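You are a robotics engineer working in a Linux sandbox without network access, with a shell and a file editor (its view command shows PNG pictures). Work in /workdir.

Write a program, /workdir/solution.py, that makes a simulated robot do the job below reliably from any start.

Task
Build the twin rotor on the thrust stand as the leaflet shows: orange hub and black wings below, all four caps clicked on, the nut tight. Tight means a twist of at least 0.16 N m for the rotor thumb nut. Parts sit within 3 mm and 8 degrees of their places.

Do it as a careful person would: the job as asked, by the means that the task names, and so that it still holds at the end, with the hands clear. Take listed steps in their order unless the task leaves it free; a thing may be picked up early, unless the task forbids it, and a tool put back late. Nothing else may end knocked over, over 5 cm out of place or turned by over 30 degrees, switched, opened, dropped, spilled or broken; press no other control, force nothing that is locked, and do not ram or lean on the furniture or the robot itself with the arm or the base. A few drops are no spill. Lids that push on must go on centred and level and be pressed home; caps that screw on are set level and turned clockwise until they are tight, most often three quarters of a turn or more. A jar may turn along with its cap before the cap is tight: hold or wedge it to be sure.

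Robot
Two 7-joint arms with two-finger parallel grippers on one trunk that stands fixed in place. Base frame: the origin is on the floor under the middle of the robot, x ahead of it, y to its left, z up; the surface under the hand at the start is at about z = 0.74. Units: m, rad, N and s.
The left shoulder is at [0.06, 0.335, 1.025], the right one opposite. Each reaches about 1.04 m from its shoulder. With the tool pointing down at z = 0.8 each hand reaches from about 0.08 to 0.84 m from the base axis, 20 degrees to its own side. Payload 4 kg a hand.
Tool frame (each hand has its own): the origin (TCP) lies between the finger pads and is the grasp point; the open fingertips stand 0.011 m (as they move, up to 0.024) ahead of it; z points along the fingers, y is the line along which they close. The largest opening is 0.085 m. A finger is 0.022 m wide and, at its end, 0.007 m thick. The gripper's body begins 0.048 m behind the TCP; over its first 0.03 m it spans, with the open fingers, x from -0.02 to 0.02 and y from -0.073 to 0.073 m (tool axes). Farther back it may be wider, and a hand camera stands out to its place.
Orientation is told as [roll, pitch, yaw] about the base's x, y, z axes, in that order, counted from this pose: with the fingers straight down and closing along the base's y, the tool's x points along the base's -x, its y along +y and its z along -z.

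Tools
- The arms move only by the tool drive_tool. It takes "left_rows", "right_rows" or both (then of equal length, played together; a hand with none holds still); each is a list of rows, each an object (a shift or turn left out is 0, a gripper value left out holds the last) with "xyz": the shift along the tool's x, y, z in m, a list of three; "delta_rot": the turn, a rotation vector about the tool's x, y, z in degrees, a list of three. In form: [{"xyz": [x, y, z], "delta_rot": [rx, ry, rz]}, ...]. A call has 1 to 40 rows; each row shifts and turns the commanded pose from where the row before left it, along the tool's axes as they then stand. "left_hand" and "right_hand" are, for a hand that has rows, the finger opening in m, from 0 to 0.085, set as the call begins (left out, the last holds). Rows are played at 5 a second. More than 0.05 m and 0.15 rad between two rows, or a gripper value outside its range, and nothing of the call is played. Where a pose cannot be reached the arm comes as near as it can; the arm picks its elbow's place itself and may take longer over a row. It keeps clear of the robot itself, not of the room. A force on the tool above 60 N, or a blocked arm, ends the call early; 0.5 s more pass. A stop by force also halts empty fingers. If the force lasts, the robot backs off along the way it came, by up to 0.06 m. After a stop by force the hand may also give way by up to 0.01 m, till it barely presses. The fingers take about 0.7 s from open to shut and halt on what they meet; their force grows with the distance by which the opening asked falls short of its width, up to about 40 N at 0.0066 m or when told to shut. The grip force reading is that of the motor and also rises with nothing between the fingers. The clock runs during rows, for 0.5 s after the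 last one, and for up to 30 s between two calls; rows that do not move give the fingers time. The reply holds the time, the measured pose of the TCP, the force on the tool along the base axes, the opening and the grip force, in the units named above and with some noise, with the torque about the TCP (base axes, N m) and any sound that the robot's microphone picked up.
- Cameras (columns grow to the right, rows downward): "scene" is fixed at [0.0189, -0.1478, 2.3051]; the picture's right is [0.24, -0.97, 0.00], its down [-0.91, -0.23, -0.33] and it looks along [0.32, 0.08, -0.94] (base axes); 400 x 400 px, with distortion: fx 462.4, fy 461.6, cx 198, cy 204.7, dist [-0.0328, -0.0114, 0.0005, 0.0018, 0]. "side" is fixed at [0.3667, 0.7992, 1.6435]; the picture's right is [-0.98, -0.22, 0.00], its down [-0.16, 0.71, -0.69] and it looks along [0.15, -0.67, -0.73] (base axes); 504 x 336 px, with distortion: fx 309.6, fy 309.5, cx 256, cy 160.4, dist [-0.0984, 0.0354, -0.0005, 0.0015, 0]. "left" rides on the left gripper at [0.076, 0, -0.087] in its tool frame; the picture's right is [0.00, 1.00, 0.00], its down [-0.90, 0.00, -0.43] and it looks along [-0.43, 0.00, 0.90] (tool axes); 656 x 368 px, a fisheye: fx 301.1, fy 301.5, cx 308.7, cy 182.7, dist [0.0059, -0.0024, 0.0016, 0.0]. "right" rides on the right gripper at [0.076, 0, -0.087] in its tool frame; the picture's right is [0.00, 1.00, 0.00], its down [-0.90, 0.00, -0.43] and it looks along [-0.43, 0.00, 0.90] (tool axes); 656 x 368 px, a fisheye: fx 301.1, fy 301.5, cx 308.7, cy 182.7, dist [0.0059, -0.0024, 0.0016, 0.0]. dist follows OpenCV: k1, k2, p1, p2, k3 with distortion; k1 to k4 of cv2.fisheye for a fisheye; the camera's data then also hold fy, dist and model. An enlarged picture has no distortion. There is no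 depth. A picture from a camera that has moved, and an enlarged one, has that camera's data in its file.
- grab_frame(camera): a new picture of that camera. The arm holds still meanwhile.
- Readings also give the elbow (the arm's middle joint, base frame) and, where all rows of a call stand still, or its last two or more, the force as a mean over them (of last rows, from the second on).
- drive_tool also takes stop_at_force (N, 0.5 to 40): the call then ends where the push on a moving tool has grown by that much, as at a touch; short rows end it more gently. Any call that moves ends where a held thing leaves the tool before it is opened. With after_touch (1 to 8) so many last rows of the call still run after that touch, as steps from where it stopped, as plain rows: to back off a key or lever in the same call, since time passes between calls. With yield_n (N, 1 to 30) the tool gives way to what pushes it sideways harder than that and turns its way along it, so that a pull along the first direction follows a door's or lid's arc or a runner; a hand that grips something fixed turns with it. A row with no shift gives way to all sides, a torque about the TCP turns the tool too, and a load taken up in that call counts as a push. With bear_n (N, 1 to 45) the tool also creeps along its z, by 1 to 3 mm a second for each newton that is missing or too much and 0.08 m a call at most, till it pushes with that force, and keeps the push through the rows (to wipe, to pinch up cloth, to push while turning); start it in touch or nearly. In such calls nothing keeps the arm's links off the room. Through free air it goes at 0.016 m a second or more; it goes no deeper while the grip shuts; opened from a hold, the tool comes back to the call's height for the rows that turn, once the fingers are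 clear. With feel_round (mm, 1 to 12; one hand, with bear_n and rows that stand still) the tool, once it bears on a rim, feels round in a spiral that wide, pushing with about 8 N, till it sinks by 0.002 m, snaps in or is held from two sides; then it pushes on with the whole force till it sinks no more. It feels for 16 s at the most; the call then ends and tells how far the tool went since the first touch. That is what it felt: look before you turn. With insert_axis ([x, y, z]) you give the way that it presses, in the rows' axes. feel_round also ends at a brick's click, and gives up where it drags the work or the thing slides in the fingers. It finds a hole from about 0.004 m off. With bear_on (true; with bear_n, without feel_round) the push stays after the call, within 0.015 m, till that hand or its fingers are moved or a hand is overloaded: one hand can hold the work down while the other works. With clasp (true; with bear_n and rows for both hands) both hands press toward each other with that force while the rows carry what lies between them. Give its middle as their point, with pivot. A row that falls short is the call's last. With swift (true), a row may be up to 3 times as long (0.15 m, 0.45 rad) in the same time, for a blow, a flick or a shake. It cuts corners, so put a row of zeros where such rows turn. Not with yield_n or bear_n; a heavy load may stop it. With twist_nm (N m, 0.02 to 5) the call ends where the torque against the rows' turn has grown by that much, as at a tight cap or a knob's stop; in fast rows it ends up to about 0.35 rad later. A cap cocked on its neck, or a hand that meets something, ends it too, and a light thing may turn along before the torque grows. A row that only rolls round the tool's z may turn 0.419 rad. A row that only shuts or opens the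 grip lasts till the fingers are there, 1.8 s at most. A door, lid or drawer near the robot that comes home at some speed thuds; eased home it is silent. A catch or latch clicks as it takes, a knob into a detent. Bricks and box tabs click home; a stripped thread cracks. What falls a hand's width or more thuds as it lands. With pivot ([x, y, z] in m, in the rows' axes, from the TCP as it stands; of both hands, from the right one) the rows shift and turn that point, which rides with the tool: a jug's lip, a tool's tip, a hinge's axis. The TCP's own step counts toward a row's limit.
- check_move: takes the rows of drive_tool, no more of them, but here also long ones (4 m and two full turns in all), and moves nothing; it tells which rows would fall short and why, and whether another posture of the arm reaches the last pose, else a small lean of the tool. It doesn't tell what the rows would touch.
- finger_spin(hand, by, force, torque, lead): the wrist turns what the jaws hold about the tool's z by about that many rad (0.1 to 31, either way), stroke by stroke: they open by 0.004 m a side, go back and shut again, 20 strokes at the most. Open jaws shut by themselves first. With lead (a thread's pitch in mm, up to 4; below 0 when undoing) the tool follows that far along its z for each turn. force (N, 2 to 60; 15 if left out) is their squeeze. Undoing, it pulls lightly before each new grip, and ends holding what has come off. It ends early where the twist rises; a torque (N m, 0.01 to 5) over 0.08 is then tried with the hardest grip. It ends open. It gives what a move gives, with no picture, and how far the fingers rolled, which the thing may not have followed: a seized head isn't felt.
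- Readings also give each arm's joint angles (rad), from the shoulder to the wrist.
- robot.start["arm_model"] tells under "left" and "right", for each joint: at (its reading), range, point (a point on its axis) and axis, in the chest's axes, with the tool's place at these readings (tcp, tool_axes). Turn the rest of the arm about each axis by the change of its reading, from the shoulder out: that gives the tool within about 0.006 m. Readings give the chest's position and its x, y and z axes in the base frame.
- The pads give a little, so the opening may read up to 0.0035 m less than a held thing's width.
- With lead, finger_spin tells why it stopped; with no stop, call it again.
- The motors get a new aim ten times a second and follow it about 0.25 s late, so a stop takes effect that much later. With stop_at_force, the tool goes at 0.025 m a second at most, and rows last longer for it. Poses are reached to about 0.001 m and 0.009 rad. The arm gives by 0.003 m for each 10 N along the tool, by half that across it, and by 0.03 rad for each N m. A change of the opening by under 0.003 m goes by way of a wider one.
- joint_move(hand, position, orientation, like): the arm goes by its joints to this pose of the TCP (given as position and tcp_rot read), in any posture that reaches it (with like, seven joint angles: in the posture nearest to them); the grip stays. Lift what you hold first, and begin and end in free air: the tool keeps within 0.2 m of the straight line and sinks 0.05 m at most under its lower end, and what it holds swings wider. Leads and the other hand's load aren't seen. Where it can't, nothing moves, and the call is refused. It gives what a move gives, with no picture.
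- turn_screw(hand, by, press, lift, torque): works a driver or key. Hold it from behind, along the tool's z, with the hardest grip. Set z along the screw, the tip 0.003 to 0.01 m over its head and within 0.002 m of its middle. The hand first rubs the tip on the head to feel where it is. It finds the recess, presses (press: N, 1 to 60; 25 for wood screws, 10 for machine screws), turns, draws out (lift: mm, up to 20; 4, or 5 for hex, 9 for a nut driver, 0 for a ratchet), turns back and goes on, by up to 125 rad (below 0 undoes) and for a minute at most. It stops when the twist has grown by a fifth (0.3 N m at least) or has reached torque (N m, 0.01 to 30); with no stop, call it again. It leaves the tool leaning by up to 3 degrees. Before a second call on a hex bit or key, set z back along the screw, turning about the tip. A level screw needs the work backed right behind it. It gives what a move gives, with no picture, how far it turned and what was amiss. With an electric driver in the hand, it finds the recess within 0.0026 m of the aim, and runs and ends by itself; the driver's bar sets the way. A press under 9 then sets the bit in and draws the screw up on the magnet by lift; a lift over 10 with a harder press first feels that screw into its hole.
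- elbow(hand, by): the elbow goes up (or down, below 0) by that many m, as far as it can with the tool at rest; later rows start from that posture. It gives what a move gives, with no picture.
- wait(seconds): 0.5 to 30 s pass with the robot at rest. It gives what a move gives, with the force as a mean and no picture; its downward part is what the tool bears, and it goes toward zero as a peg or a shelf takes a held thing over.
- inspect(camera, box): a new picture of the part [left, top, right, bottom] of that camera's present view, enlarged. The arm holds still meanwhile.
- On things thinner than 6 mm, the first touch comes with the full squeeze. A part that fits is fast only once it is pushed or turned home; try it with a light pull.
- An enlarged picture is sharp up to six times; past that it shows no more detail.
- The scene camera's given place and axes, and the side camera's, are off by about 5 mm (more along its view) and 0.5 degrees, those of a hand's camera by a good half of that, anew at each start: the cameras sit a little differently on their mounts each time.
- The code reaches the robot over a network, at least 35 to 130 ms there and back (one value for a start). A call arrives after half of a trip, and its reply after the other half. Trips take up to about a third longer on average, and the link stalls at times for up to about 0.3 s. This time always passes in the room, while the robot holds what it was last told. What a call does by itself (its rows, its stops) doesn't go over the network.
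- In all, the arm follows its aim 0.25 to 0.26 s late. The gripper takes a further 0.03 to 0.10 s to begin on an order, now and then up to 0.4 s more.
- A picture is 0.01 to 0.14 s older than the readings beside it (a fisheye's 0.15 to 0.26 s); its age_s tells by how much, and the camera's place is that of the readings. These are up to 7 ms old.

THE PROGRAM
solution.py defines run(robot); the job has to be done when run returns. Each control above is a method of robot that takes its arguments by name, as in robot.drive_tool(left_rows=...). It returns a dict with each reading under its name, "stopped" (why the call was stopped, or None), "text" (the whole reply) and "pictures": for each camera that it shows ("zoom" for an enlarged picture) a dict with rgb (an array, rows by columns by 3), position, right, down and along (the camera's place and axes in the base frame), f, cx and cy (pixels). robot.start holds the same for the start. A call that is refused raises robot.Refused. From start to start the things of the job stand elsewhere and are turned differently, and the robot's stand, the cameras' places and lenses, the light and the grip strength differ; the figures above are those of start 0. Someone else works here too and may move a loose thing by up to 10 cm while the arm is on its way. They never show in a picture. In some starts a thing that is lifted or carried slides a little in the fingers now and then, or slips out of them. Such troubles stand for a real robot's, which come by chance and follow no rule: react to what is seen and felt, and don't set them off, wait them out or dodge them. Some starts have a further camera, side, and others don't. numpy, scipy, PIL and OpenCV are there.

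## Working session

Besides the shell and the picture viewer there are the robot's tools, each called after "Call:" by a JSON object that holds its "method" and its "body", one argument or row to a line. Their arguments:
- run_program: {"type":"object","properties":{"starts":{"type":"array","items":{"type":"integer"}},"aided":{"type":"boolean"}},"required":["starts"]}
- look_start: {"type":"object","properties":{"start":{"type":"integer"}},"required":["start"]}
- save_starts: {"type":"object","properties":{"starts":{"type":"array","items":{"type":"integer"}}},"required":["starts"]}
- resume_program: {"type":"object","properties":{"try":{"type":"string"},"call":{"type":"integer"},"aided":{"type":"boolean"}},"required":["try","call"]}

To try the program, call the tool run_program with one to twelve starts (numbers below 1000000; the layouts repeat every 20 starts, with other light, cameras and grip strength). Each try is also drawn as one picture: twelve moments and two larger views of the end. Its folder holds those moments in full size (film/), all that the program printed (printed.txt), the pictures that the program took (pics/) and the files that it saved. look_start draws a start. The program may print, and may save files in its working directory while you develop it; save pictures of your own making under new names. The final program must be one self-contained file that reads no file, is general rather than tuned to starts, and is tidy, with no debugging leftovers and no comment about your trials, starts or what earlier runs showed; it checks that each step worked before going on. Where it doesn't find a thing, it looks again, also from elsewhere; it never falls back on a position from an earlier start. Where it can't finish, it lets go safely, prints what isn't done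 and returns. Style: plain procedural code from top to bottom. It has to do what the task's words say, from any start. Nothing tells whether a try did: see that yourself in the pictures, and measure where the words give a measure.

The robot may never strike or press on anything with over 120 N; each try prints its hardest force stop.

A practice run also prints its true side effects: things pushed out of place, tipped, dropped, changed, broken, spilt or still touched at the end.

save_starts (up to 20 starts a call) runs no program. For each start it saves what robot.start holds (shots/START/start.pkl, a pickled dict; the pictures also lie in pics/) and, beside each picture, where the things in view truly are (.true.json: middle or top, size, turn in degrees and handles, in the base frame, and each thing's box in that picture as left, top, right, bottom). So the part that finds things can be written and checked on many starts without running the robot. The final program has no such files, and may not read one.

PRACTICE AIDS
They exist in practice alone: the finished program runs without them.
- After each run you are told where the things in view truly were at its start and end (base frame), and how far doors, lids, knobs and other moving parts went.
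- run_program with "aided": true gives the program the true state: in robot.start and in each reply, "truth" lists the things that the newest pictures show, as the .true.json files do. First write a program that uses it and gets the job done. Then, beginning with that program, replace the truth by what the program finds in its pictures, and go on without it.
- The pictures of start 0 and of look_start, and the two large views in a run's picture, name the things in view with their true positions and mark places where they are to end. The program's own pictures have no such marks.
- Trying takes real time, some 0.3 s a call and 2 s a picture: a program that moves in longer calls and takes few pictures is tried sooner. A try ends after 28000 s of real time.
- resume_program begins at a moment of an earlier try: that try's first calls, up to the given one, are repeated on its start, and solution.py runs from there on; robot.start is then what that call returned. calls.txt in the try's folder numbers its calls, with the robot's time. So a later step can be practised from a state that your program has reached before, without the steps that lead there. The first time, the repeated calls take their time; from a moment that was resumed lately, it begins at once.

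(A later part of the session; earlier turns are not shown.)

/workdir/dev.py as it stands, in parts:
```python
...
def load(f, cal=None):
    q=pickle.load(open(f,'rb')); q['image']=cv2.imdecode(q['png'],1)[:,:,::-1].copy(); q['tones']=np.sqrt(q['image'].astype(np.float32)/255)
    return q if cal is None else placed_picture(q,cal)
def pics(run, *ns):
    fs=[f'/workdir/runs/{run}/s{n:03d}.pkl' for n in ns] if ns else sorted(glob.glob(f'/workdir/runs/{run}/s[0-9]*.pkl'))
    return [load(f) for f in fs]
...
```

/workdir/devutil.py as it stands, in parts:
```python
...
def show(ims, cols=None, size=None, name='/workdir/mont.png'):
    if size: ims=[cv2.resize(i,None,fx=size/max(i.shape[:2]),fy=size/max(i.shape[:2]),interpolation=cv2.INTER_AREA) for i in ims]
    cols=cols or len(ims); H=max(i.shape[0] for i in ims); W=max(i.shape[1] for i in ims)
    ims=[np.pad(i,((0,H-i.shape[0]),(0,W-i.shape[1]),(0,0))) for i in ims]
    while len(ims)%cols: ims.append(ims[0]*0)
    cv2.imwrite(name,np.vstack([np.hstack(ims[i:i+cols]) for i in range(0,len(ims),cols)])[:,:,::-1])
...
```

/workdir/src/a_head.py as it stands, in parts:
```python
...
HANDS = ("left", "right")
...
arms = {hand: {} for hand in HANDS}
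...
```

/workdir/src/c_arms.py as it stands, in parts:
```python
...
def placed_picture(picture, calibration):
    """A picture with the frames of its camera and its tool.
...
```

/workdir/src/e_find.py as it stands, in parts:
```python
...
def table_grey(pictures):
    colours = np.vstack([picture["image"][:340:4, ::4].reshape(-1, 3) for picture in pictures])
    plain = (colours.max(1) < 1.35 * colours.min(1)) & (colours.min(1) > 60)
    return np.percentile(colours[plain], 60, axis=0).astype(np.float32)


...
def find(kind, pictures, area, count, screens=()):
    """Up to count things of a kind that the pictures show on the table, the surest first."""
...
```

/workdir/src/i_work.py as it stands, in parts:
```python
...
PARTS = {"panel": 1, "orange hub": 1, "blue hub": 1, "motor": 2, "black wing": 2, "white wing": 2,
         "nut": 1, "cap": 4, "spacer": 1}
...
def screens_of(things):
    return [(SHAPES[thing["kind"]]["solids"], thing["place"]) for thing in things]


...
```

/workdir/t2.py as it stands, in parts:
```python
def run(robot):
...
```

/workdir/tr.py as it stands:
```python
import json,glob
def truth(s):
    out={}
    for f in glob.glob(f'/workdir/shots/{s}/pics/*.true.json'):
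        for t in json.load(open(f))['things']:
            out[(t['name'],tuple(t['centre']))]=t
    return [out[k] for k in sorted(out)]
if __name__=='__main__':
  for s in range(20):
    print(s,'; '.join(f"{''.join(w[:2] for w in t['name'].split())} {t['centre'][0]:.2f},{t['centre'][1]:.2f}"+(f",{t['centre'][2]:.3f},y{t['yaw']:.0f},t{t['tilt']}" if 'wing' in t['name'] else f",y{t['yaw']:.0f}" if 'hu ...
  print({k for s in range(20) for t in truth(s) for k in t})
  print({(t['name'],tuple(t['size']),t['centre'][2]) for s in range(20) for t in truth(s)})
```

```bash
cd /workdir && python - <<'E'
import pickle,numpy as np
np.set_printoptions(precision=1,suppress=True,linewidth=170,floatmode='fixed')
o=pickle.load(open('runs/013_start0/servo.pkl','rb'))
p0=o[0][3]; q0=o[0][4]; c=np.zeros(3)
for tag,d,t,p,q in o:
    c+=d
    print(tag[:4],'%.1f'%t,c,'err',(p-p0)[:3]*1000-c,((p-p0)[3:]*1000).round().astype(int),((q-q0)*1000).round().astype(int))
E
```

```text
zero 3.8 [0.0 0.0 0.0] err [0.0 0.0 0.0] [0 0 0] [0 0 0 0 0 0 0]
zero 4.6 [0.0 0.0 0.0] err [-0.1  0.0 -0.1] [2 0 0] [0 0 0 0 0 0 0]
zero 5.3 [0.0 0.0 0.0] err [-0.1  0.0 -0.1] [2 0 0] [0 0 0 0 0 0 0]
zero 6.1 [0.0 0.0 0.0] err [-0.1  0.0 -0.1] [2 0 0] [0 0 0 0 0 0 0]
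zero 6.9 [0.0 0.0 0.0] err [ 0.0  0.0 -0.1] [2 0 0] [0 0 0 0 0 0 0]
zero 7.7 [0.0 0.0 0.0] err [ 0.0  0.0 -0.1] [0 0 0] [0 0 0 0 0 0 0]
tiny 8.4 [0.2 0.0 0.0] err [0.5 0.6 0.2] [2 0 0] [-2  1  0 -4  0  0  2]
tiny 9.2 [0.4 0.0 0.0] err [0.2 0.5 0.1] [2 0 0] [-2  1  0 -4  0  0  2]
tiny 10.0 [0.6 0.0 0.0] err [ 0.5 -0.8 -1.1] [0 0 0] [ 0  3  0 -4  2 -2 -2]
tiny 10.8 [0.8 0.0 0.0] err [ 0.3 -0.6 -1.1] [2 0 0] [ 0  3  0 -4  2 -2 -2]
tiny 11.6 [1.0 0.0 0.0] err [ 0.1 -0.6 -1.1] [0 0 0] [ 0  3  0 -4  2 -2 -2]
tiny 12.3 [1.2 0.0 0.0] err [-0.1 -0.6 -1.1] [2 0 0] [ 0  3  0 -4  2 -2 -2]
tiny 13.1 [1.4 0.0 0.0] err [ 0.6 -0.4 -1.1] [0 0 0] [-2  5  0 -7  2  0  0]
tiny 13.9 [1.6 0.0 0.0] err [ 0.3 -0.5 -1.1] [2 0 0] [ 0  5  0 -5  2  0  0]
tiny 14.7 [1.8 0.0 0.0] err [ 0.1 -0.5 -1.1] [0 0 0] [ 0  5  0 -5  2  0  0]
tiny 15.4 [2.0 0.0 0.0] err [ 1.0 -0.2 -1.1] [0 0 0] [-2  7  0 -9  2  0  2]
tiny 16.2 [2.2 0.0 0.0] err [ 0.7 -0.3 -1.2] [2 0 0] [-2  7  0 -9  2  0  2]
tiny 17.0 [2.4 0.0 0.0] err [ 1.5  0.2 -0.9] [0 0 0] [ -4   8   0 -12   2   1   4]
tiny 17.8 [2.6 0.0 0.0] err [ 1.3  0.1 -1.0] [2 0 0] [ -2   8   0 -11   2   0   4]
tiny 18.5 [2.8 0.0 0.0] err [ 1.1  0.1 -1.0] [0 0 0] [ -4   8   0 -11   2   0   4]
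tiny 19.3 [2.6 0.0 0.0] err [ 1.3  0.1 -1.0] [0 0 0] [ -2   8   0 -12   2   0   4]
tiny 20.1 [2.4 0.0 0.0] err [ 0.4 -0.3  0.0] [0 0 0] [ -2   5   0 -11   2   3   2]
tiny 20.9 [2.2 0.0 0.0] err [ 0.7 -0.2 -1.0] [0 0 0] [-2  7  0 -9  2  0  2]
tiny 21.6 [2.0 0.0 0.0] err [ 0.9 -0.2 -0.9] [2 0 0] [-2  7  0 -9  2  0  2]
tiny 22.4 [1.8 0.0 0.0] err [ 1.1 -0.2 -0.9] [0 0 0] [-2  7  0 -9  2  0  2]
tiny 23.2 [1.6 0.0 0.0] err [ 1.3 -0.2 -0.9] [0 0 0] [-2  7  0 -9  2  0  2]
tiny 24.0 [1.4 0.0 0.0] err [ 1.4 -0.2 -0.9] [0 0 0] [-2  7  0 -9  2  0  2]
tiny 24.8 [1.2 0.0 0.0] err [ 0.3  0.5 -1.1] [2 0 0] [-4  3  0 -4  2 -2  2]
tiny 25.5 [1.0 0.0 0.0] err [ 0.5  0.4 -1.0] [0 0 0] [-2  3  0 -4  2 -2  2]
tiny 26.3 [0.8 0.0 0.0] err [ 0.7  0.4 -1.0] [2 0 0] [-2  3  0 -4  2 -2  2]
tiny 27.1 [0.6 0.0 0.0] err [ 1.0  0.5 -1.0] [0 0 0] [-2  3  0 -4  2 -2  2]
tiny 27.9 [0.4 0.0 0.0] err [ 0.2  0.1 -1.2] [0 0 0] [-2  1  0  0  2 -2  0]
tiny 28.6 [0.2 0.0 0.0] err [ 0.5  0.2 -1.1] [0 0 0] [-2  1  0 -2  2 -2  0]
tiny 29.4 [0.0 0.0 0.0] err [-0.5 -0.3 -0.1] [0 0 0] [ 0  0 -1  0  0  0 -2]
tiny 30.2 [0.0 0.2 0.0] err [-0.4 -0.4 -0.1] [2 0 0] [-2  0 -1  0  0  0  0]
tiny 30.9 [0.0 0.4 0.0] err [-0.4 -0.7 -0.1] [2 0 0] [-2  0 -1  0  0  0  0]
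tiny 31.7 [0.0 0.6 0.0] err [-0.4 -0.8 -0.1] [2 0 0] [-2  0 -1  0  0  0  0]
tiny 32.5 [0.0 0.8 0.0] err [-0.4 -1.1 -0.1] [0 0 0] [-2  0 -1  0  0  0 -2]
tiny 33.3 [0.0 1.0 0.0] err [-0.4 -1.2 -0.1] [0 0 0] [-2  0 -1  0  0  0 -2]
tiny 34.1 [0.0 1.2 0.0] err [-0.4 -1.4 -0.1] [2 0 0] [-2  0 -1  0  0  0  0]
tiny 34.8 [0.0 1.4 0.0] err [-0.6 -0.3  0.0] [2 0 0] [-4 -2 -1  2  0 -2  0]
tiny 35.6 [0.0 1.6 0.0] err [-0.6 -0.6  0.1] [0 0 0] [-4 -2 -1  2  0 -2  0]
tiny 36.4 [0.0 1.8 0.0] err [-0.6 -0.8  0.1] [2 0 0] [-4 -2 -1  2  0 -2  0]
tiny 37.1 [0.0 2.0 0.0] err [-0.8  0.1 -0.2] [2 0 0] [-5 -4 -1  3  0 -4  2]
tiny 37.9 [0.0 2.2 0.0] err [-0.8 -0.2 -0.1] [0 0 0] [-5 -4 -1  3  0 -2  2]
tiny 38.7 [0.0 2.4 0.0] err [-0.8 -0.4 -0.2] [2 0 0] [-5 -4 -1  3  0 -2  2]
tiny 39.5 [0.0 2.6 0.0] err [-0.8 -0.6 -0.1] [2 0 0] [-5 -4 -1  3  0 -2  2]
tiny 40.3 [0.0 2.8 0.0] err [-0.1  0.4  0.1] [0 0 0] [-7 -4  0  3  0 -4  5]
tiny 41.0 [0.0 2.6 0.0] err [ 0.2 -0.5  0.1] [2 0 0] [-5 -2  0  2  0 -2  4]
tiny 41.8 [0.0 2.4 0.0] err [ 0.3 -0.2  0.0] [2 0 0] [-5 -2  0  2  0 -2  4]
tiny 42.6 [0.0 2.2 0.0] err [0.3 0.0 0.1] [0 0 0] [-5 -2  0  2  0 -2  4]
tiny 43.4 [0.0 2.0 0.0] err [0.3 0.2 0.0] [2 0 0] [-5 -2  0  2  0 -2  4]
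tiny 44.1 [0.0 1.8 0.0] err [0.3 0.4 0.0] [0 0 0] [-5 -2  0  2  0 -2  4]
tiny 44.9 [0.0 1.6 0.0] err [ 0.4 -0.8  0.0] [0 0 0] [-4  0 -1 -2  0  0  2]
tiny 45.7 [0.0 1.4 0.0] err [ 0.4 -0.4 -0.1] [2 0 0] [-4  0 -1 -2  0  0  2]
tiny 46.5 [0.0 1.2 0.0] err [ 0.4 -0.2 -0.1] [0 0 0] [-4  0 -1 -2  0  0  2]
tiny 47.3 [0.0 1.0 0.0] err [-0.3 -1.1 -0.1] [2 0 0] [ 0  0 -1  0  0  0 -2]
tiny 48.0 [0.0 0.8 0.0] err [ 0.7 -0.6  0.2] [0 0 0] [-2  1 -1 -4  0  1  0]
tiny 48.8 [0.0 0.6 0.0] err [-0.3 -0.5 -0.2] [0 0 0] [-2  0 -1  0  0  0  0]
tiny 49.6 [0.0 0.4 0.0] err [ 0.1 -0.1 -0.4] [2 0 0] [-2  0 -1 -2  0  0  0]
tiny 50.4 [0.0 0.2 0.0] err [-0.0  0.1 -0.4] [2 0 0] [-2  0 -1 -2  0  0  0]
tiny 51.1 [0.0 0.0 0.0] err [ 0.2 -1.0 -0.3] [0 0 0] [ 0  1 -1 -4  2  1 -2]
rest 53.5 [0.0 0.0 0.0] err [ 0.2 -0.9 -0.4] [0 0 0] [ 0  1 -1 -4  2  0 -2]
rest 55.9 [0.0 0.0 0.0] err [ 0.2 -0.9 -0.4] [2 0 0] [ 0  1 -1 -4  2  0 -2]
rest 58.3 [0.0 0.0 0.0] err [ 0.2 -0.9 -0.4] [0 0 0] [ 0  1 -1 -4  2  0 -2]
rest 60.6 [0.0 0.0 0.0] err [ 0.2 -0.9 -0.4] [2 0 0] [ 0  1 -1 -4  2  0 -2]
up 61.4 [0.0 0.0 6.0] err [ 1.1 -0.0 -1.2] [2 0 0] [ -2  -2  -1 -14  -2  14   5]
down 63.2 [0.0 0.0 0.0] err [ 1.0 -0.6 -1.8] [2 0 0] [ 0  5 -1 -2  2 -2 -2]
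up 64.0 [0.0 0.0 6.0] err [ 0.2 -0.5 -0.9] [0 1 0] [ -2  -4  -3 -12  -2  14   4]
down 65.8 [0.0 0.0 0.0] err [ 0.1 -1.5 -1.3] [2 0 0] [ 0  3 -3 -2  2  0 -5]
up 66.5 [0.0 0.0 6.0] err [ 0.1 -1.4 -1.8] [0 0 0] [  0  -2  -3 -12   0  14   0]
down 68.3 [0.0 0.0 0.0] err [-0.1 -1.4 -2.3] [2 0 0] [ 0  3 -3  0  3 -4 -5]
up 69.1 [0.0 0.0 6.0] err [ 0.4 -2.7 -2.1] [0 0 0] [  2   0  -5 -14   0  14  -2]
down 70.9 [0.0 0.0 0.0] err [-0.0 -1.3 -2.3] [2 0 0] [ 0  3 -3  0  3 -4 -5]
up 71.6 [0.0 0.0 6.0] err [ 0.4 -2.4 -2.5] [0 0 0] [  0   0  -5 -12   0  12  -2]
down 73.4 [0.0 0.0 0.0] err [ 0.2 -1.8 -1.9] [2 0 0] [ 0  5 -5  0  3 -4 -7]
up 74.2 [0.0 0.0 6.0] err [-0.7 -1.8 -1.9] [0 0 0] [  0  -4  -7 -11   0  12  -2]
down 76.0 [0.0 0.0 0.0] err [ 0.5 -2.3 -2.2] [0 0 0] [ 0  5 -5 -2  3 -2 -7]
step 76.7 [ 0.0  0.0 -1.0] err [ 0.5 -2.3 -2.5] [0 0 0] [ 0  7 -5  0  3 -6 -8]
step 77.5 [ 0.0  0.0 -2.0] err [ 0.2 -1.0 -2.7] [2 0 0] [ -2   7  -5   5   5 -11  -8]
step 78.3 [ 0.0  0.0 -3.0] err [ 0.1 -1.1 -2.6] [0 0 0] [ -2   7  -5   7   5 -13 -10]
step 79.1 [ 0.0  0.0 -4.0] err [ 0.5 -2.5 -2.6] [2 0 0] [  2  10  -5   7   5 -14 -12]
step 79.8 [ 0.0  0.0 -5.0] err [ 0.4 -2.3 -2.5] [0 0 0] [  0  10  -5   9   5 -18 -14]
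step 80.6 [ 0.0  0.0 -6.0] err [ 0.5 -2.1 -2.8] [2 0 0] [  0  10  -5  12   7 -21 -14]
step 81.4 [ 0.0  0.0 -7.0] err [-0.9 -2.6 -2.8] [2 0 0] [  2  10  -5  17   7 -25 -17]
step 82.2 [ 0.0  0.0 -8.0] err [-0.6 -2.6 -3.1] [0 0 0] [  2  12  -5  19   7 -28 -19]
step 83.0 [ 0.0  0.0 -9.0] err [-0.6 -2.6 -3.3] [2 0 0] [  2  14  -5  21   9 -30 -19]
step 83.7 [  0.0   0.0 -10.0] err [-0.4 -2.6 -3.2] [0 0 0] [  2  14  -5  23   9 -34 -21]
step 84.5 [  0.0   0.0 -11.0] err [-0.6 -2.5 -3.3] [2 0 0] [  2  15  -3  24   9 -37 -22]
step 85.3 [  0.0   0.0 -12.0] err [-0.5 -2.5 -2.2] [0 0 0] [  2  14  -3  24   9 -37 -21]
step 86.1 [  0.0   0.0 -13.0] err [-0.7 -1.6 -2.8] [2 0 0] [  0  15  -3  30  10 -41 -21]
step 86.8 [  0.0   0.0 -14.0] err [-0.4 -2.8 -2.5] [0 0 0] [  3  17  -3  30  10 -42 -24]
step 87.6 [  0.0   0.0 -15.0] err [-0.7 -1.5 -2.8] [2 0 0] [  0  17  -3  33  10 -46 -24]
step 88.4 [  0.0   0.0 -16.0] err [-0.6 -1.5 -2.7] [2 0 0] [  2  17  -3  35  12 -49 -26]
step 89.2 [  0.0   0.0 -17.0] err [-0.8 -1.5 -3.0] [2 0 0] [  2  19  -3  38  12 -53 -26]
step 89.9 [  0.0   0.0 -18.0] err [-0.0 -2.1 -3.5] [2 0 0] [  2  22  -3  37  12 -54 -28]
step 90.7 [  0.0   0.0 -19.0] err [ 0.1 -2.1 -2.5] [0 0 0] [  2  22  -3  38  14 -58 -28]
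step 91.5 [  0.0   0.0 -20.0] err [-0.0 -2.0 -3.4] [2 0 0] [  2  24  -3  42  14 -61 -29]
```

```bash
cd /workdir && python - <<'E'
exec(open('dev.py').read())
P=pics('012_start19',23,27,31,32,39,43,44,47,57,58)+pics('012_start1',31,32)
show([p['image'] for p in P],4,420)
E
```

```text
(no output)
```

View /workdir/mont.png

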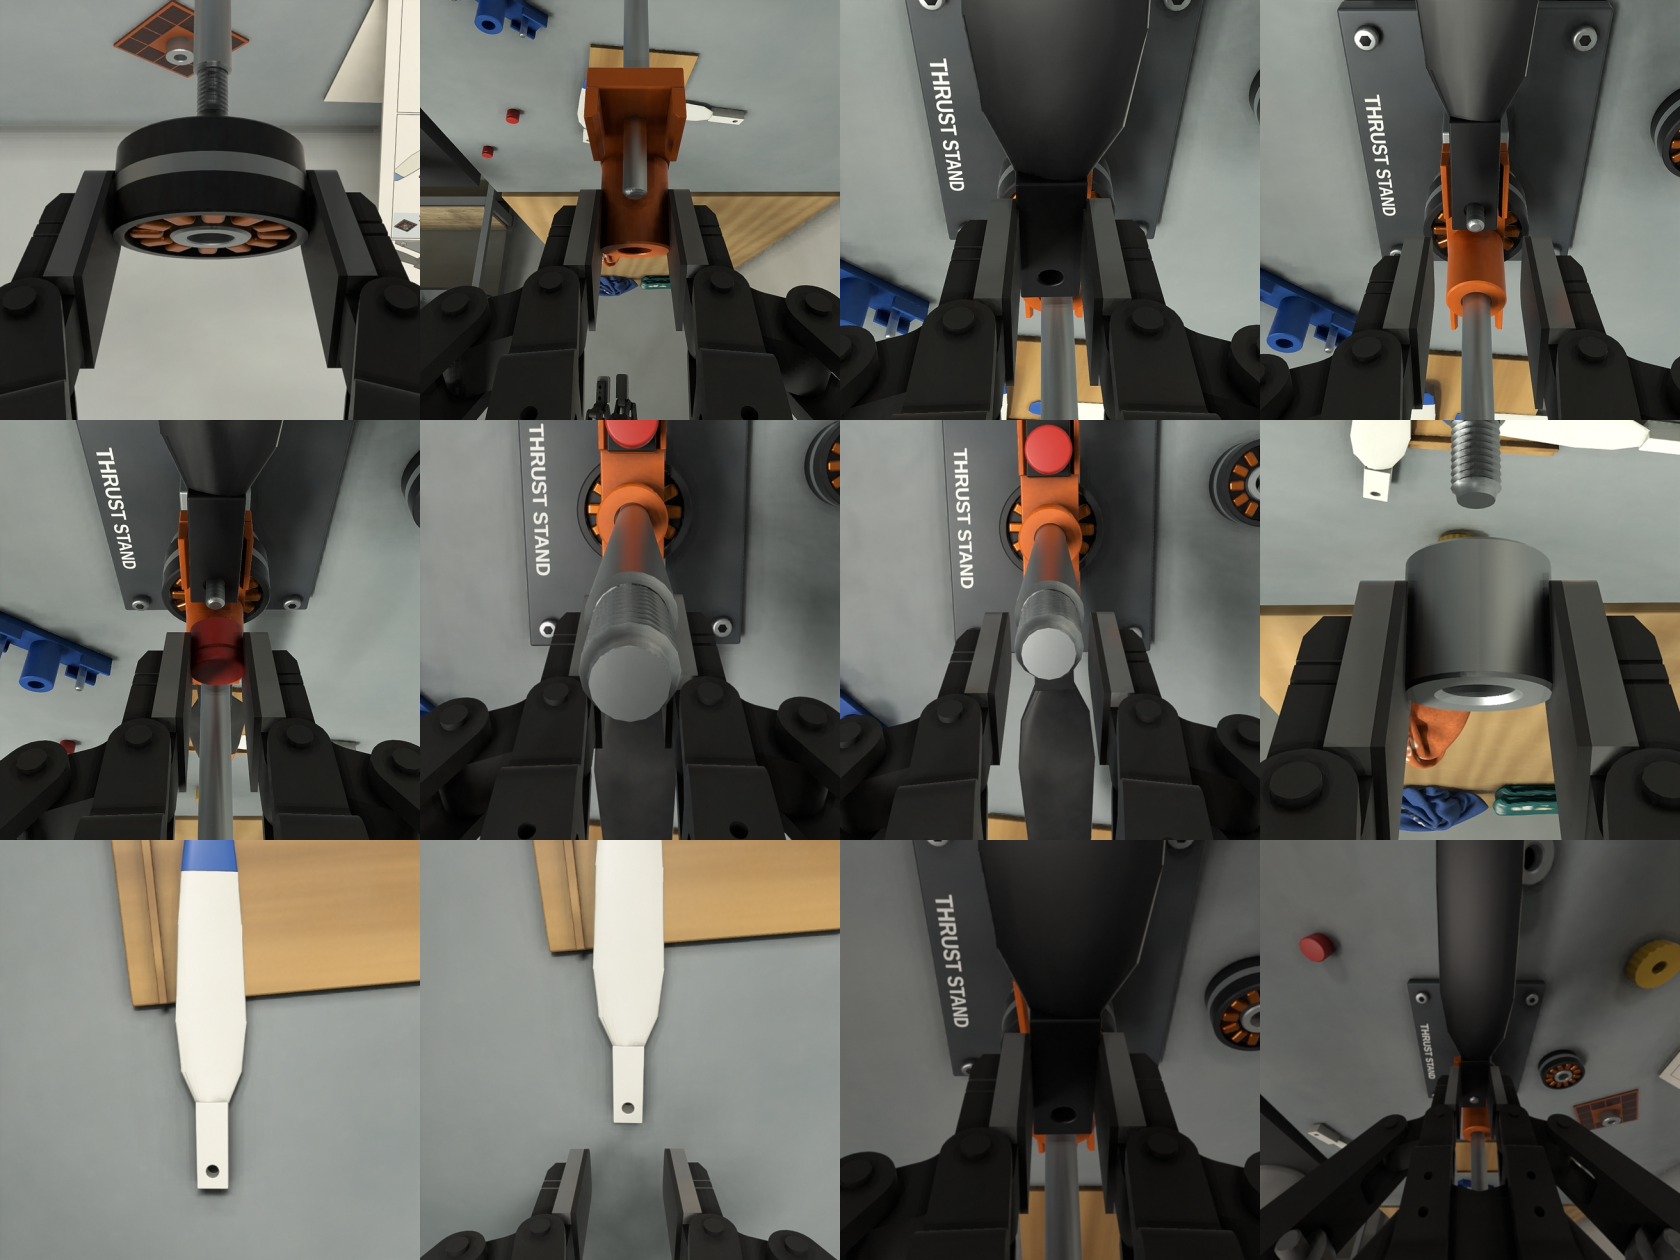

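```bash
cd /workdir && python - <<'E'
exec(open('dev.py').read())
P=pics('012_start1',26,27,28)
show([p['image'] for p in P],3,520)
import cProfile,pstats
A=pics('012_start19',*range(1,11)); cal={h:pics('012_start19',n)[0]['calibration'] for h,n in (('left',25),('right',21))}
P=[placed_picture(p,cal[p['hand']]) for p in A]
for h in HANDS: arms[h]['grey']=table_grey([p for p in P if p['hand']==h][:4])
x,y=.455,.12; area=[(x-.28,x+.39),(y-.62,y+.6)]
def go():
    t=time.time(); S=find('stand',P,[(.3,.85),(-.3,.3)],1); print('stand',time.time()-t); t=time.time()
    L=find('leaflet',P,[(x+.05,x+.39),area[1]],1); sc=screens_of(S+L); print('leaf',time.time()-t)
    for k,n in {'rest':2,**PARTS}.items():
        t=time.time(); R=find(k,P,area,n,sc); print(k,'%.1f'%(time.time()-t),[round(r['score'],2) for r in R])
cProfile.run('go()','/tmp/p'); pstats.Stats('/tmp/p').sort_stats('tottime').print_stats(8)
E
```

```text
stand 2.1641712188720703
leaf 9.30234408378601
rest 1.8 [np.float64(0.77), np.float64(0.44)]
panel 1.6 [np.float64(0.74)]
orange hub 2.6 [np.float64(0.78)]
blue hub 1.4 [np.float64(0.69)]
motor 1.8 [np.float64(0.76), np.float64(0.58)]
black wing 4.2 [np.float64(0.86), np.float64(0.81)]
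white wing 2.1 [np.float64(0.95), np.float64(0.87)]
nut 0.4 [np.float64(0.82)]
cap 0.6 [np.float64(0.99), np.float64(0.95), np.float64(0.91), np.float64(0.87)]
spacer 2.0 [np.float64(0.78)]
Tue Dec 22 01:22:13 2026    /tmp/p

         1650021 function calls in 29.906 seconds

   Ordered by: internal time
   List reduced from 218 to 8 due to restriction <8>

   ncalls  tottime  percall  cumtime  percall filename:lineno(function)
    16345    7.570    0.000    7.570    0.000 /workdir/src/d_fit.py:5(pixels)
    98617    5.471    0.000    5.471    0.000 {method 'reduce' of 'numpy.ufunc' objects}
    20478    5.456    0.000    5.561    0.000 /workdir/src/a_head.py:51(carried)
    14818    2.717    0.000   16.839    0.001 /workdir/src/e_find.py:98(colour_at)
    15562    1.629    0.000    4.589    0.000 /workdir/src/d_fit.py:11(in_picture)
     2422    1.101    0.000    3.512    0.001 /workdir/src/b_shapes.py:144(hidden)
       70    0.442    0.006    0.442    0.006 /workdir/src/a_head.py:28(wrap)
```

View /workdir/mont.png

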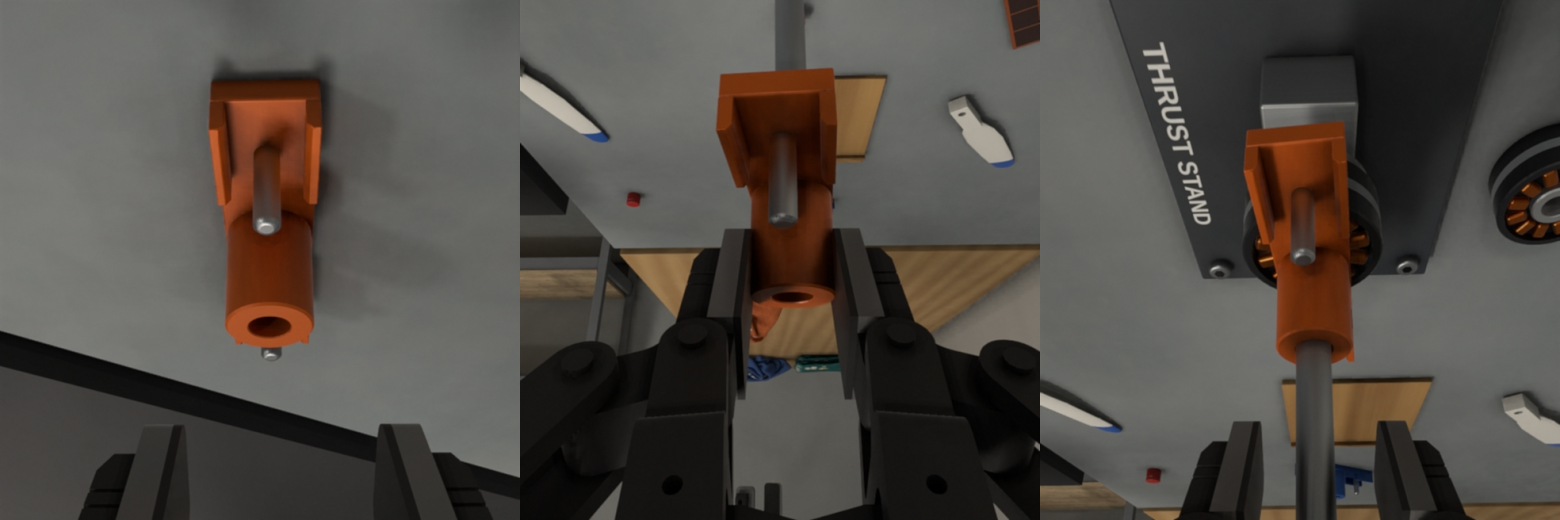

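```bash
cd /workdir && ls && cat mk.sh && wc -l src/*.py && cat src/a_head.py src/b_shapes.py src/c_arms.py
```

```text
__pycache__
ba.py
ba2.py
base.py
calR0.npy
cov.py
det.py
dev.py
devutil.py
dims.py
geo.py
hooks.py
k.py
kin.py
lf.py
lf2.py
lf3.py
m.py
mk.sh
mkworlds.py
mont.png
mont.py
mont2.png
off.py
pics
rep.py
runs
shots
solution.py
src
st.py
start0
t1.py
t2.py
tr.py
w.py
w2.py
worlds.pkl
#!/bin/bash
cd /workdir
if [ $# -eq 0 ]; then cat src/*.py | grep -v '# dev$' > solution.py; else cat src/*.py "$@" > solution.py; fi
python -m py_compile solution.py && wc -l solution.py
   90 src/a_head.py
  162 src/b_shapes.py
   83 src/c_arms.py
  134 src/d_fit.py
  197 src/e_find.py
  178 src/f_reach.py
   82 src/g_calibrate.py
  121 src/h_plan.py
  257 src/i_work.py
 1304 total
"""Builds the twin rotor on the thrust stand, in the order of the leaflet.

The hand cameras survey the table and are calibrated on the stand's four screws. Each part is
then located by fitting its edges, gripped, measured again in the fingers, lowered onto the
shaft or its pin under force control, and checked in a picture before the next one is taken.

A pose is [x, y, z, roll, pitch, yaw]; a frame is a 4 x 4 matrix. A part's own frame has its
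origin at the bottom of its bore. Units are m, rad and N.
"""
import cv2
import numpy as np
from scipy import ndimage
from scipy.optimize import least_squares
from scipy.spatial.transform import Rotation

MM = 0.001
DEG = np.pi / 180
HANDS = ("left", "right")
SIDE = {"left": 1, "right": -1}
TABLE = 0.74

world = {}
arms = {hand: {} for hand in HANDS}


# ---------------------------------------------------------------- frames

def wrap(angle, period=2 * np.pi):
    return (angle + period / 2) % period - period / 2


def unit(vectors):
    return vectors / (np.linalg.norm(vectors, axis=-1, keepdims=True) + 1e-12)


def frame(x=0.0, y=0.0, z=0.0, roll=0.0, pitch=0.0, yaw=0.0):
    """The frame of a pose; arrays give a stack of frames."""
    values = np.stack(np.broadcast_arrays(x, y, z, roll, pitch, yaw), -1).astype(float)
    result = np.zeros(values.shape[:-1] + (4, 4))
    turns = Rotation.from_euler("xyz", values[..., 3:].reshape(-1, 3)).as_matrix()
    result[..., :3, :3] = turns.reshape(values.shape[:-1] + (3, 3))
    result[..., :3, 3] = values[..., :3]
    result[..., 3, 3] = 1
    return result


def inverse(place):
    return np.linalg.inv(place)


def carried(place, points):
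    """Points given in a frame, expressed in that frame's parent."""
    return points @ np.swapaxes(place[..., :3, :3], -1, -2) + place[..., None, :3, 3]


def heading(place):
    return np.arctan2(place[..., 1, 0], place[..., 0, 0])


def lean(place):
    return np.arccos(np.clip(place[..., 2, 2], -1, 1))


def gap(first, second):
    """Horizontal distance between the origins of two frames."""
    return np.linalg.norm(first[..., :2, 3] - second[..., :2, 3], axis=-1)


FINGERS_DOWN = np.diag([-1.0, 1.0, -1.0, 1.0])


def tool_frame(pose):
    return frame(*np.moveaxis(np.asarray(pose, float), -1, 0)) @ FINGERS_DOWN


def tool_pose(place, yaw_near=0.0):
    """The pose of a tool frame, with the yaw wound to lie nearest to yaw_near."""
    turns = (place @ FINGERS_DOWN)[..., :3, :3]
    angles = Rotation.from_matrix(turns.reshape(-1, 3, 3)).as_euler("xyz")
    angles = angles.reshape(turns.shape[:-1])
    angles[..., 2] = yaw_near + wrap(angles[..., 2] - yaw_near)
    return np.concatenate([place[..., :3, 3], angles], -1)


def shifted(pose, dx=0.0, dy=0.0, dz=0.0):
    result = np.array(pose, float)
    result[..., 0] += dx
    result[..., 1] += dy
    result[..., 2] += dz
    return result


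# ---------------------------------------------------------------- shapes (given in mm)

def post(radius, bottom, top, x=0.0, y=0.0):
    return "post", np.array([x, y, radius, bottom, top]) * MM


def block(x0, x1, y0, y1, z0, z1):
    return "block", np.sort([[x0, y0, z0], [x1, y1, z1]], axis=0) * MM


def ring(radius, z, x=0.0, y=0.0):
    """Points and tangents along a level circle."""
    angles = np.linspace(0, 2 * np.pi, int(16 + 2.5 * radius), endpoint=False)
    cos, sin = np.cos(angles), np.sin(angles)
    points = np.c_[x + radius * cos, y + radius * sin, np.full(len(angles), z)] * MM
    return points, np.c_[-sin, cos, np.zeros(len(angles))]


def line(*corners):
    """Points and tangents along straight pieces from corner to corner."""
    corners = np.array(corners, float)
    points, tangents = [], []
    for start, end in zip(corners, corners[1:]):
        count = max(1, int(np.linalg.norm(end - start) / 2.2))
        points.append(start + np.outer((np.arange(count) + 0.5) / count, end - start))
        tangents.append(np.tile(unit(end - start), (count, 1)))
    return np.vstack(points) * MM, np.vstack(tangents)


def block_edges(solid):
    (x0, y0, z0), (x1, y1, z1) = solid[1] / MM
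    corners = [(x0, y0), (x1, y0), (x1, y1), (x0, y1)]
    rims = [line(*[(x, y, z) for x, y in corners + corners[:1]]) for z in (z0, z1)]
    return rims + [line((x, y, z0), (x, y, z1)) for x, y in corners]


def shape(solids, marks=(), plain=(), bulk=()):
    """Solids show their edges and hide others, marks are further edges, plain solids only hide.

    Bulk is further room that the thing takes up.
    """
    edges = list(marks)
    for solid in solids:
        if solid[0] == "block":
            edges += block_edges(solid)
        else:
            x, y, radius, bottom, top = solid[1] / MM
            edges += [ring(radius, bottom, x, y), ring(radius, top, x, y)]
    bulk = [*solids, *plain, *bulk]
    ends = np.vstack([size if kind == "block" else
                      [[*size[:2] - size[2], size[3]], [*size[:2] + size[2], size[4]]]
                      for kind, size in bulk])
    return {"solids": [*solids, *plain], "bulk": bulk,
            "corners": np.stack(np.meshgrid(*zip(ends.min(0), ends.max(0))), -1).reshape(-1, 3),
            "posts": [size for kind, size in solids if kind == "post"],
            "points": np.vstack([edge[0] for edge in edges]),
            "tangents": np.vstack([edge[1] for edge in edges])}


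PIN_RADIUS, PIN_TOP, HUB_FLOOR, ROOT_HEIGHT = 30 * MM, 28 * MM, 6 * MM, 12 * MM
BLADE = [(36, 9.4, 7, 1.0), (47, 14.5, 7.2, 2.5), (71, 16.7, 7, 2.5), (111, 14.2, 7, 1.5),
         (130, 12.3, 7, 1.25), (146.5, 9.8, 6.5, 0.75), (150.2, 4.5, 7, 0.5)]


def wing_shape(twist):
    """BLADE lists distance from the bore, half width, height and the rise of the leading edge."""
    left = [(x, half, z + twist * rise) for x, half, z, rise in BLADE]
    right = [(x, -half, z - twist * rise) for x, half, z, rise in BLADE]
    top = ROOT_HEIGHT / MM
    tip_border = line(left[4], (BLADE[4][0], 0, 8.5), right[4])
    return shape([block(-9, 34, -8, 8, 0, top)],
                 [ring(3.25, top), line(*left, *right[::-1]), tip_border],
                 plain=[block(34, 42, -8, 8, 6, 8), block(42, 128, -11, 11, 6.5, 7.5)],
                 bulk=[block(34, 42, -11, 11, 3, 11), block(42, 150, -16, 16, 4, 10)])


def hub_shape():
    walls = [block(22 * a, 46 * a, 8.7 * b, 11.3 * b, 6, 14) for a in (-1, 1) for b in (-1, 1)]
    pins = [post(3, 6, 27, x) for x in (-30, 30)]
    return shape([post(11, 6, 33.7), block(-46, 46, -11.3, 11.3, 0, 6)] + walls + pins,
                 [ring(5.5, 34)])


def panel_shape():
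    cells = [line((-38, -38, 3), (38, -38, 3), (38, 38, 3), (-38, 38, 3), (-38, -38, 3))]
    return shape([post(12, 3, 15.7), block(-40, 40, -40, 40, 0, 3)], [ring(5.5, 16)] + cells)


def leaflet_shape():
    """A board that leans back from its lower edge; steps stand in for its slope."""
    face = line((0, -212, 0), (0, 212, 0), (148, 212, 264), (148, -212, 264), (0, -212, 0))
    steps = np.linspace(0, 1, 9)[1:]
    return shape([], [face], [block(148 * k, 160, -212, 212, 0, 264 * k) for k in steps],
                 [block(148 * k - 24, 170, -220, 220, 0, 264 * k + 5) for k in steps])


SHAPES = {
    "motor": shape([post(22, 0.3, 19.7)], [ring(5.5, 20), ring(9, 20), ring(19, 20)]),
    "spacer": shape([post(11, 0.3, 19.7)], [ring(5.7, 20)]),
    "cap": shape([post(8, 0.3, 13.7)]),
    "nut": shape([post(15.7, 0, 16)], [ring(4.5, 16)]),
    "panel": panel_shape(),
    "orange hub": hub_shape(),
    "blue hub": hub_shape(),
    "black wing": wing_shape(-1),
    "white wing": wing_shape(1),
    "rest": shape([block(-70, 70, -55, 55, 0, 5)],
                  bulk=[block(57 * end, 63 * end, -55, 55, 0, 10) for end in (-1, 1)]),
    "leaflet": leaflet_shape(),
    "wall": shape([block(395, 500, -900, 900, 0, 900)]),
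}

SCREWS = np.array([[x, y, 15.1] for x in (-44, 44) for y in (-64, 64)]) * MM
FLANGE, SHOULDER, SHAFT_TIP = 40 * MM, 184 * MM, 198.5 * MM
SHAPES["stand"] = shape(
    [block(-55, 55, -75, 75, 0, 12), block(-14, 14, -32, 32, 12, 34), post(20, 34, 40)],
    [ring(radius, 15.1, x, y) for x, y, _ in SCREWS / MM for radius in (2.2, 4.7)],
    [post(5, 40, SHAFT_TIP / MM)])


def tip_reach(opening):
    """How far the fingertips stand ahead of the tool's origin."""
    return np.sqrt(0.05715 ** 2 - (opening / 2 - 0.0051) ** 2) - 0.0325


def finger_solids(opening):
    tip, half = tip_reach(opening) / MM, opening / 2 / MM
    solids = []
    for side in (-1, 1):
        solids += [block(-11, 11, side * half, side * (half + 7), tip - 38, tip),
                   block(-11, 11, side * (half + 7), side * (half + 14), tip - 44, tip - 6),
                   block(-15, 15, side * half, side * (half + 32), tip - 58, tip - 39),
                   block(-20, 20, side * min(half, 9), side * 68, -85, tip - 56)]
    return solids


HAND_SOLIDS = [block(-20, 20, -42, 42, -100, -48), post(38, -350, -98),
               block(-55, -30, -17, 17, -123, -82), block(62, 99, -15, 15, -118, -82),
               block(35, 65, -8, 8, -128, -100), block(30, 80, -48, 48, -176, -134)]


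def hidden(solids, points, eye, swell):
    """Which points are out of the eye's sight behind the solids, grown all round by swell."""
    rays = eye - points
    rays[np.abs(rays) < 1e-9] = 1e-9
    result = np.zeros(len(points), bool)
    for kind, size in solids:
        if kind == "block":
            cuts = np.stack([size[0] - swell - points, size[1] + swell - points]) / rays
            enter, leave = cuts.min(0).max(1), cuts.max(0).min(1)
        else:
            offset, flat = points[:, :2] - size[:2], rays[:, :2]
            a, b = (flat ** 2).sum(1), (offset * flat).sum(1)
            root = np.sqrt(np.maximum(
                b * b - a * ((offset ** 2).sum(1) - (size[2] + swell) ** 2), 0))
            cuts = (np.array([[size[3] - swell], [size[4] + swell]]) - points[:, 2]) / rays[:, 2]
            enter = np.maximum((-b - root) / a, cuts.min(0))
            leave = np.minimum((-b + root) / a, cuts.max(0))
        result |= np.maximum(enter, 0) < np.minimum(leave, 1)
    return result


# ---------------------------------------------------------------- moving and looking

MOUNT = frame(0.0764, 0, -0.087, 0, -25.49 * DEG, 0) @ frame(yaw=90 * DEG)
PARK = {hand: np.array([0.42, 0.55 * SIDE[hand], 1.08, 0, 0, 2.6 * SIDE[hand]]) for hand in HANDS}


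def note(reply):
    """Keeps the readings of a reply."""
    for hand, arm in arms.items():
        pose = np.r_[reply[hand + "_position"], reply[hand + "_tcp_rot"]]
        pose[5] = arm["pose"][5] + wrap(pose[5] - arm["pose"][5])
        arm.update(pose=pose, tool=tool_frame(pose), width=reply[hand + "_width"],
                   joints=np.array(reply[hand + "_joint angles"]),
                   force=np.array(reply[hand + "_ft_force"]),
                   torque=np.array(reply[hand + "_torque"]))
    return reply


def between(poses, step=0.047, turn=0.14):
    """Poses in small steps along straight pieces, from the first of the given ones to the last."""
    result = [poses[0]]
    for start, end in zip(poses, poses[1:]):
        change = end - start
        count = int(max(np.linalg.norm(change[:3]) / step, np.linalg.norm(change[3:]) / turn)) + 1
        result += [start + change * (k + 1) / count for k in range(count)]
    return np.array(result)


def rows_along(poses):
    tools = tool_frame(poses)
    return [{"xyz": move[:3, 3].tolist(),
             "delta_rot": Rotation.from_matrix(move[:3, :3]).as_rotvec(degrees=True).tolist()}
            for move in inverse(tools[:-1]) @ tools[1:]]


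def drive(robot, hand, goals, rest=0, opening=None, step=0.047, **options):
    """Moves the tool through the goals and then holds it still for some rows."""
    poses = between([arms[hand]["pose"], *goals], step)
    poses = np.vstack([poses, np.tile(poses[-1], (rest, 1))])
    if opening is not None:
        options[hand + "_hand"] = float(np.clip(opening, 0, 0.085))
    for first in range(0, max(1, len(poses) - 1), 40):
        part = poses[first:first + 41] if len(poses) > 1 else np.tile(poses, (2, 1))
        reply = robot.drive_tool(**{hand + "_rows": rows_along(part)}, **options)
        arms[hand]["pose"][5] = (part[0, 5] + part[-1, 5]) / 2
        if note(reply)["stopped"]:
            break
    return reply


def snap(robot, hand, point, radius):
    """An enlarged picture of a ball about a point, from where the hand is."""
    lens = arms[hand]["lens"]
    rows, columns = lens["rgb"].shape[:2]
    local = carried(inverse(arms[hand]["tool"] @ MOUNT), np.array([point]))[0]
    distance = np.linalg.norm(local)
    spot = (lens["cx"], lens["cy"]) + lens["f"] * np.arccos(local[2] / distance) * unit(local[:2])
    half = np.clip(lens["f"] * np.arctan(radius / distance), 30, 210) * np.ones(2)
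    half[1] = min(half[1], rows / 2 - 1)
    spot = np.clip(spot, half, (columns, rows) - half)
    box = [int(value) for value in (*(spot - half), *(spot + half))]
    zoom = robot.inspect(camera=hand, box=box)["pictures"]["zoom"]
    picture = {"hand": hand, "image": zoom["rgb"], "f": zoom["f"],
               "centre": np.array([zoom["cx"], zoom["cy"]]),
               "axes": np.array([zoom["right"], zoom["down"], zoom["along"]]).T,
               "reading": arms[hand]["tool"], "width": arms[hand]["width"],
               "tones": np.sqrt(zoom["rgb"].astype(np.float32) / 255)}
    return placed_picture(picture, arms[hand]["calibration"])


def placed_picture(picture, calibration):
    """A picture with the frames of its camera and its tool.

    The calibration holds the camera's offset on its mount (six values) and the turn of the
    axes that come with the pictures (three values).
    """
    tool = picture["reading"].copy()
    turned = Rotation.from_rotvec(calibration[6:]).as_matrix() @ picture["axes"]
    tool[:3, :3] = turned @ MOUNT[:3, :3].T
    return dict(picture, tool=tool, frame=tool @ MOUNT @ frame(*calibration[:6]),
                screens=[(finger_solids(picture["width"]) + HAND_SOLIDS[:1], tool)])
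```

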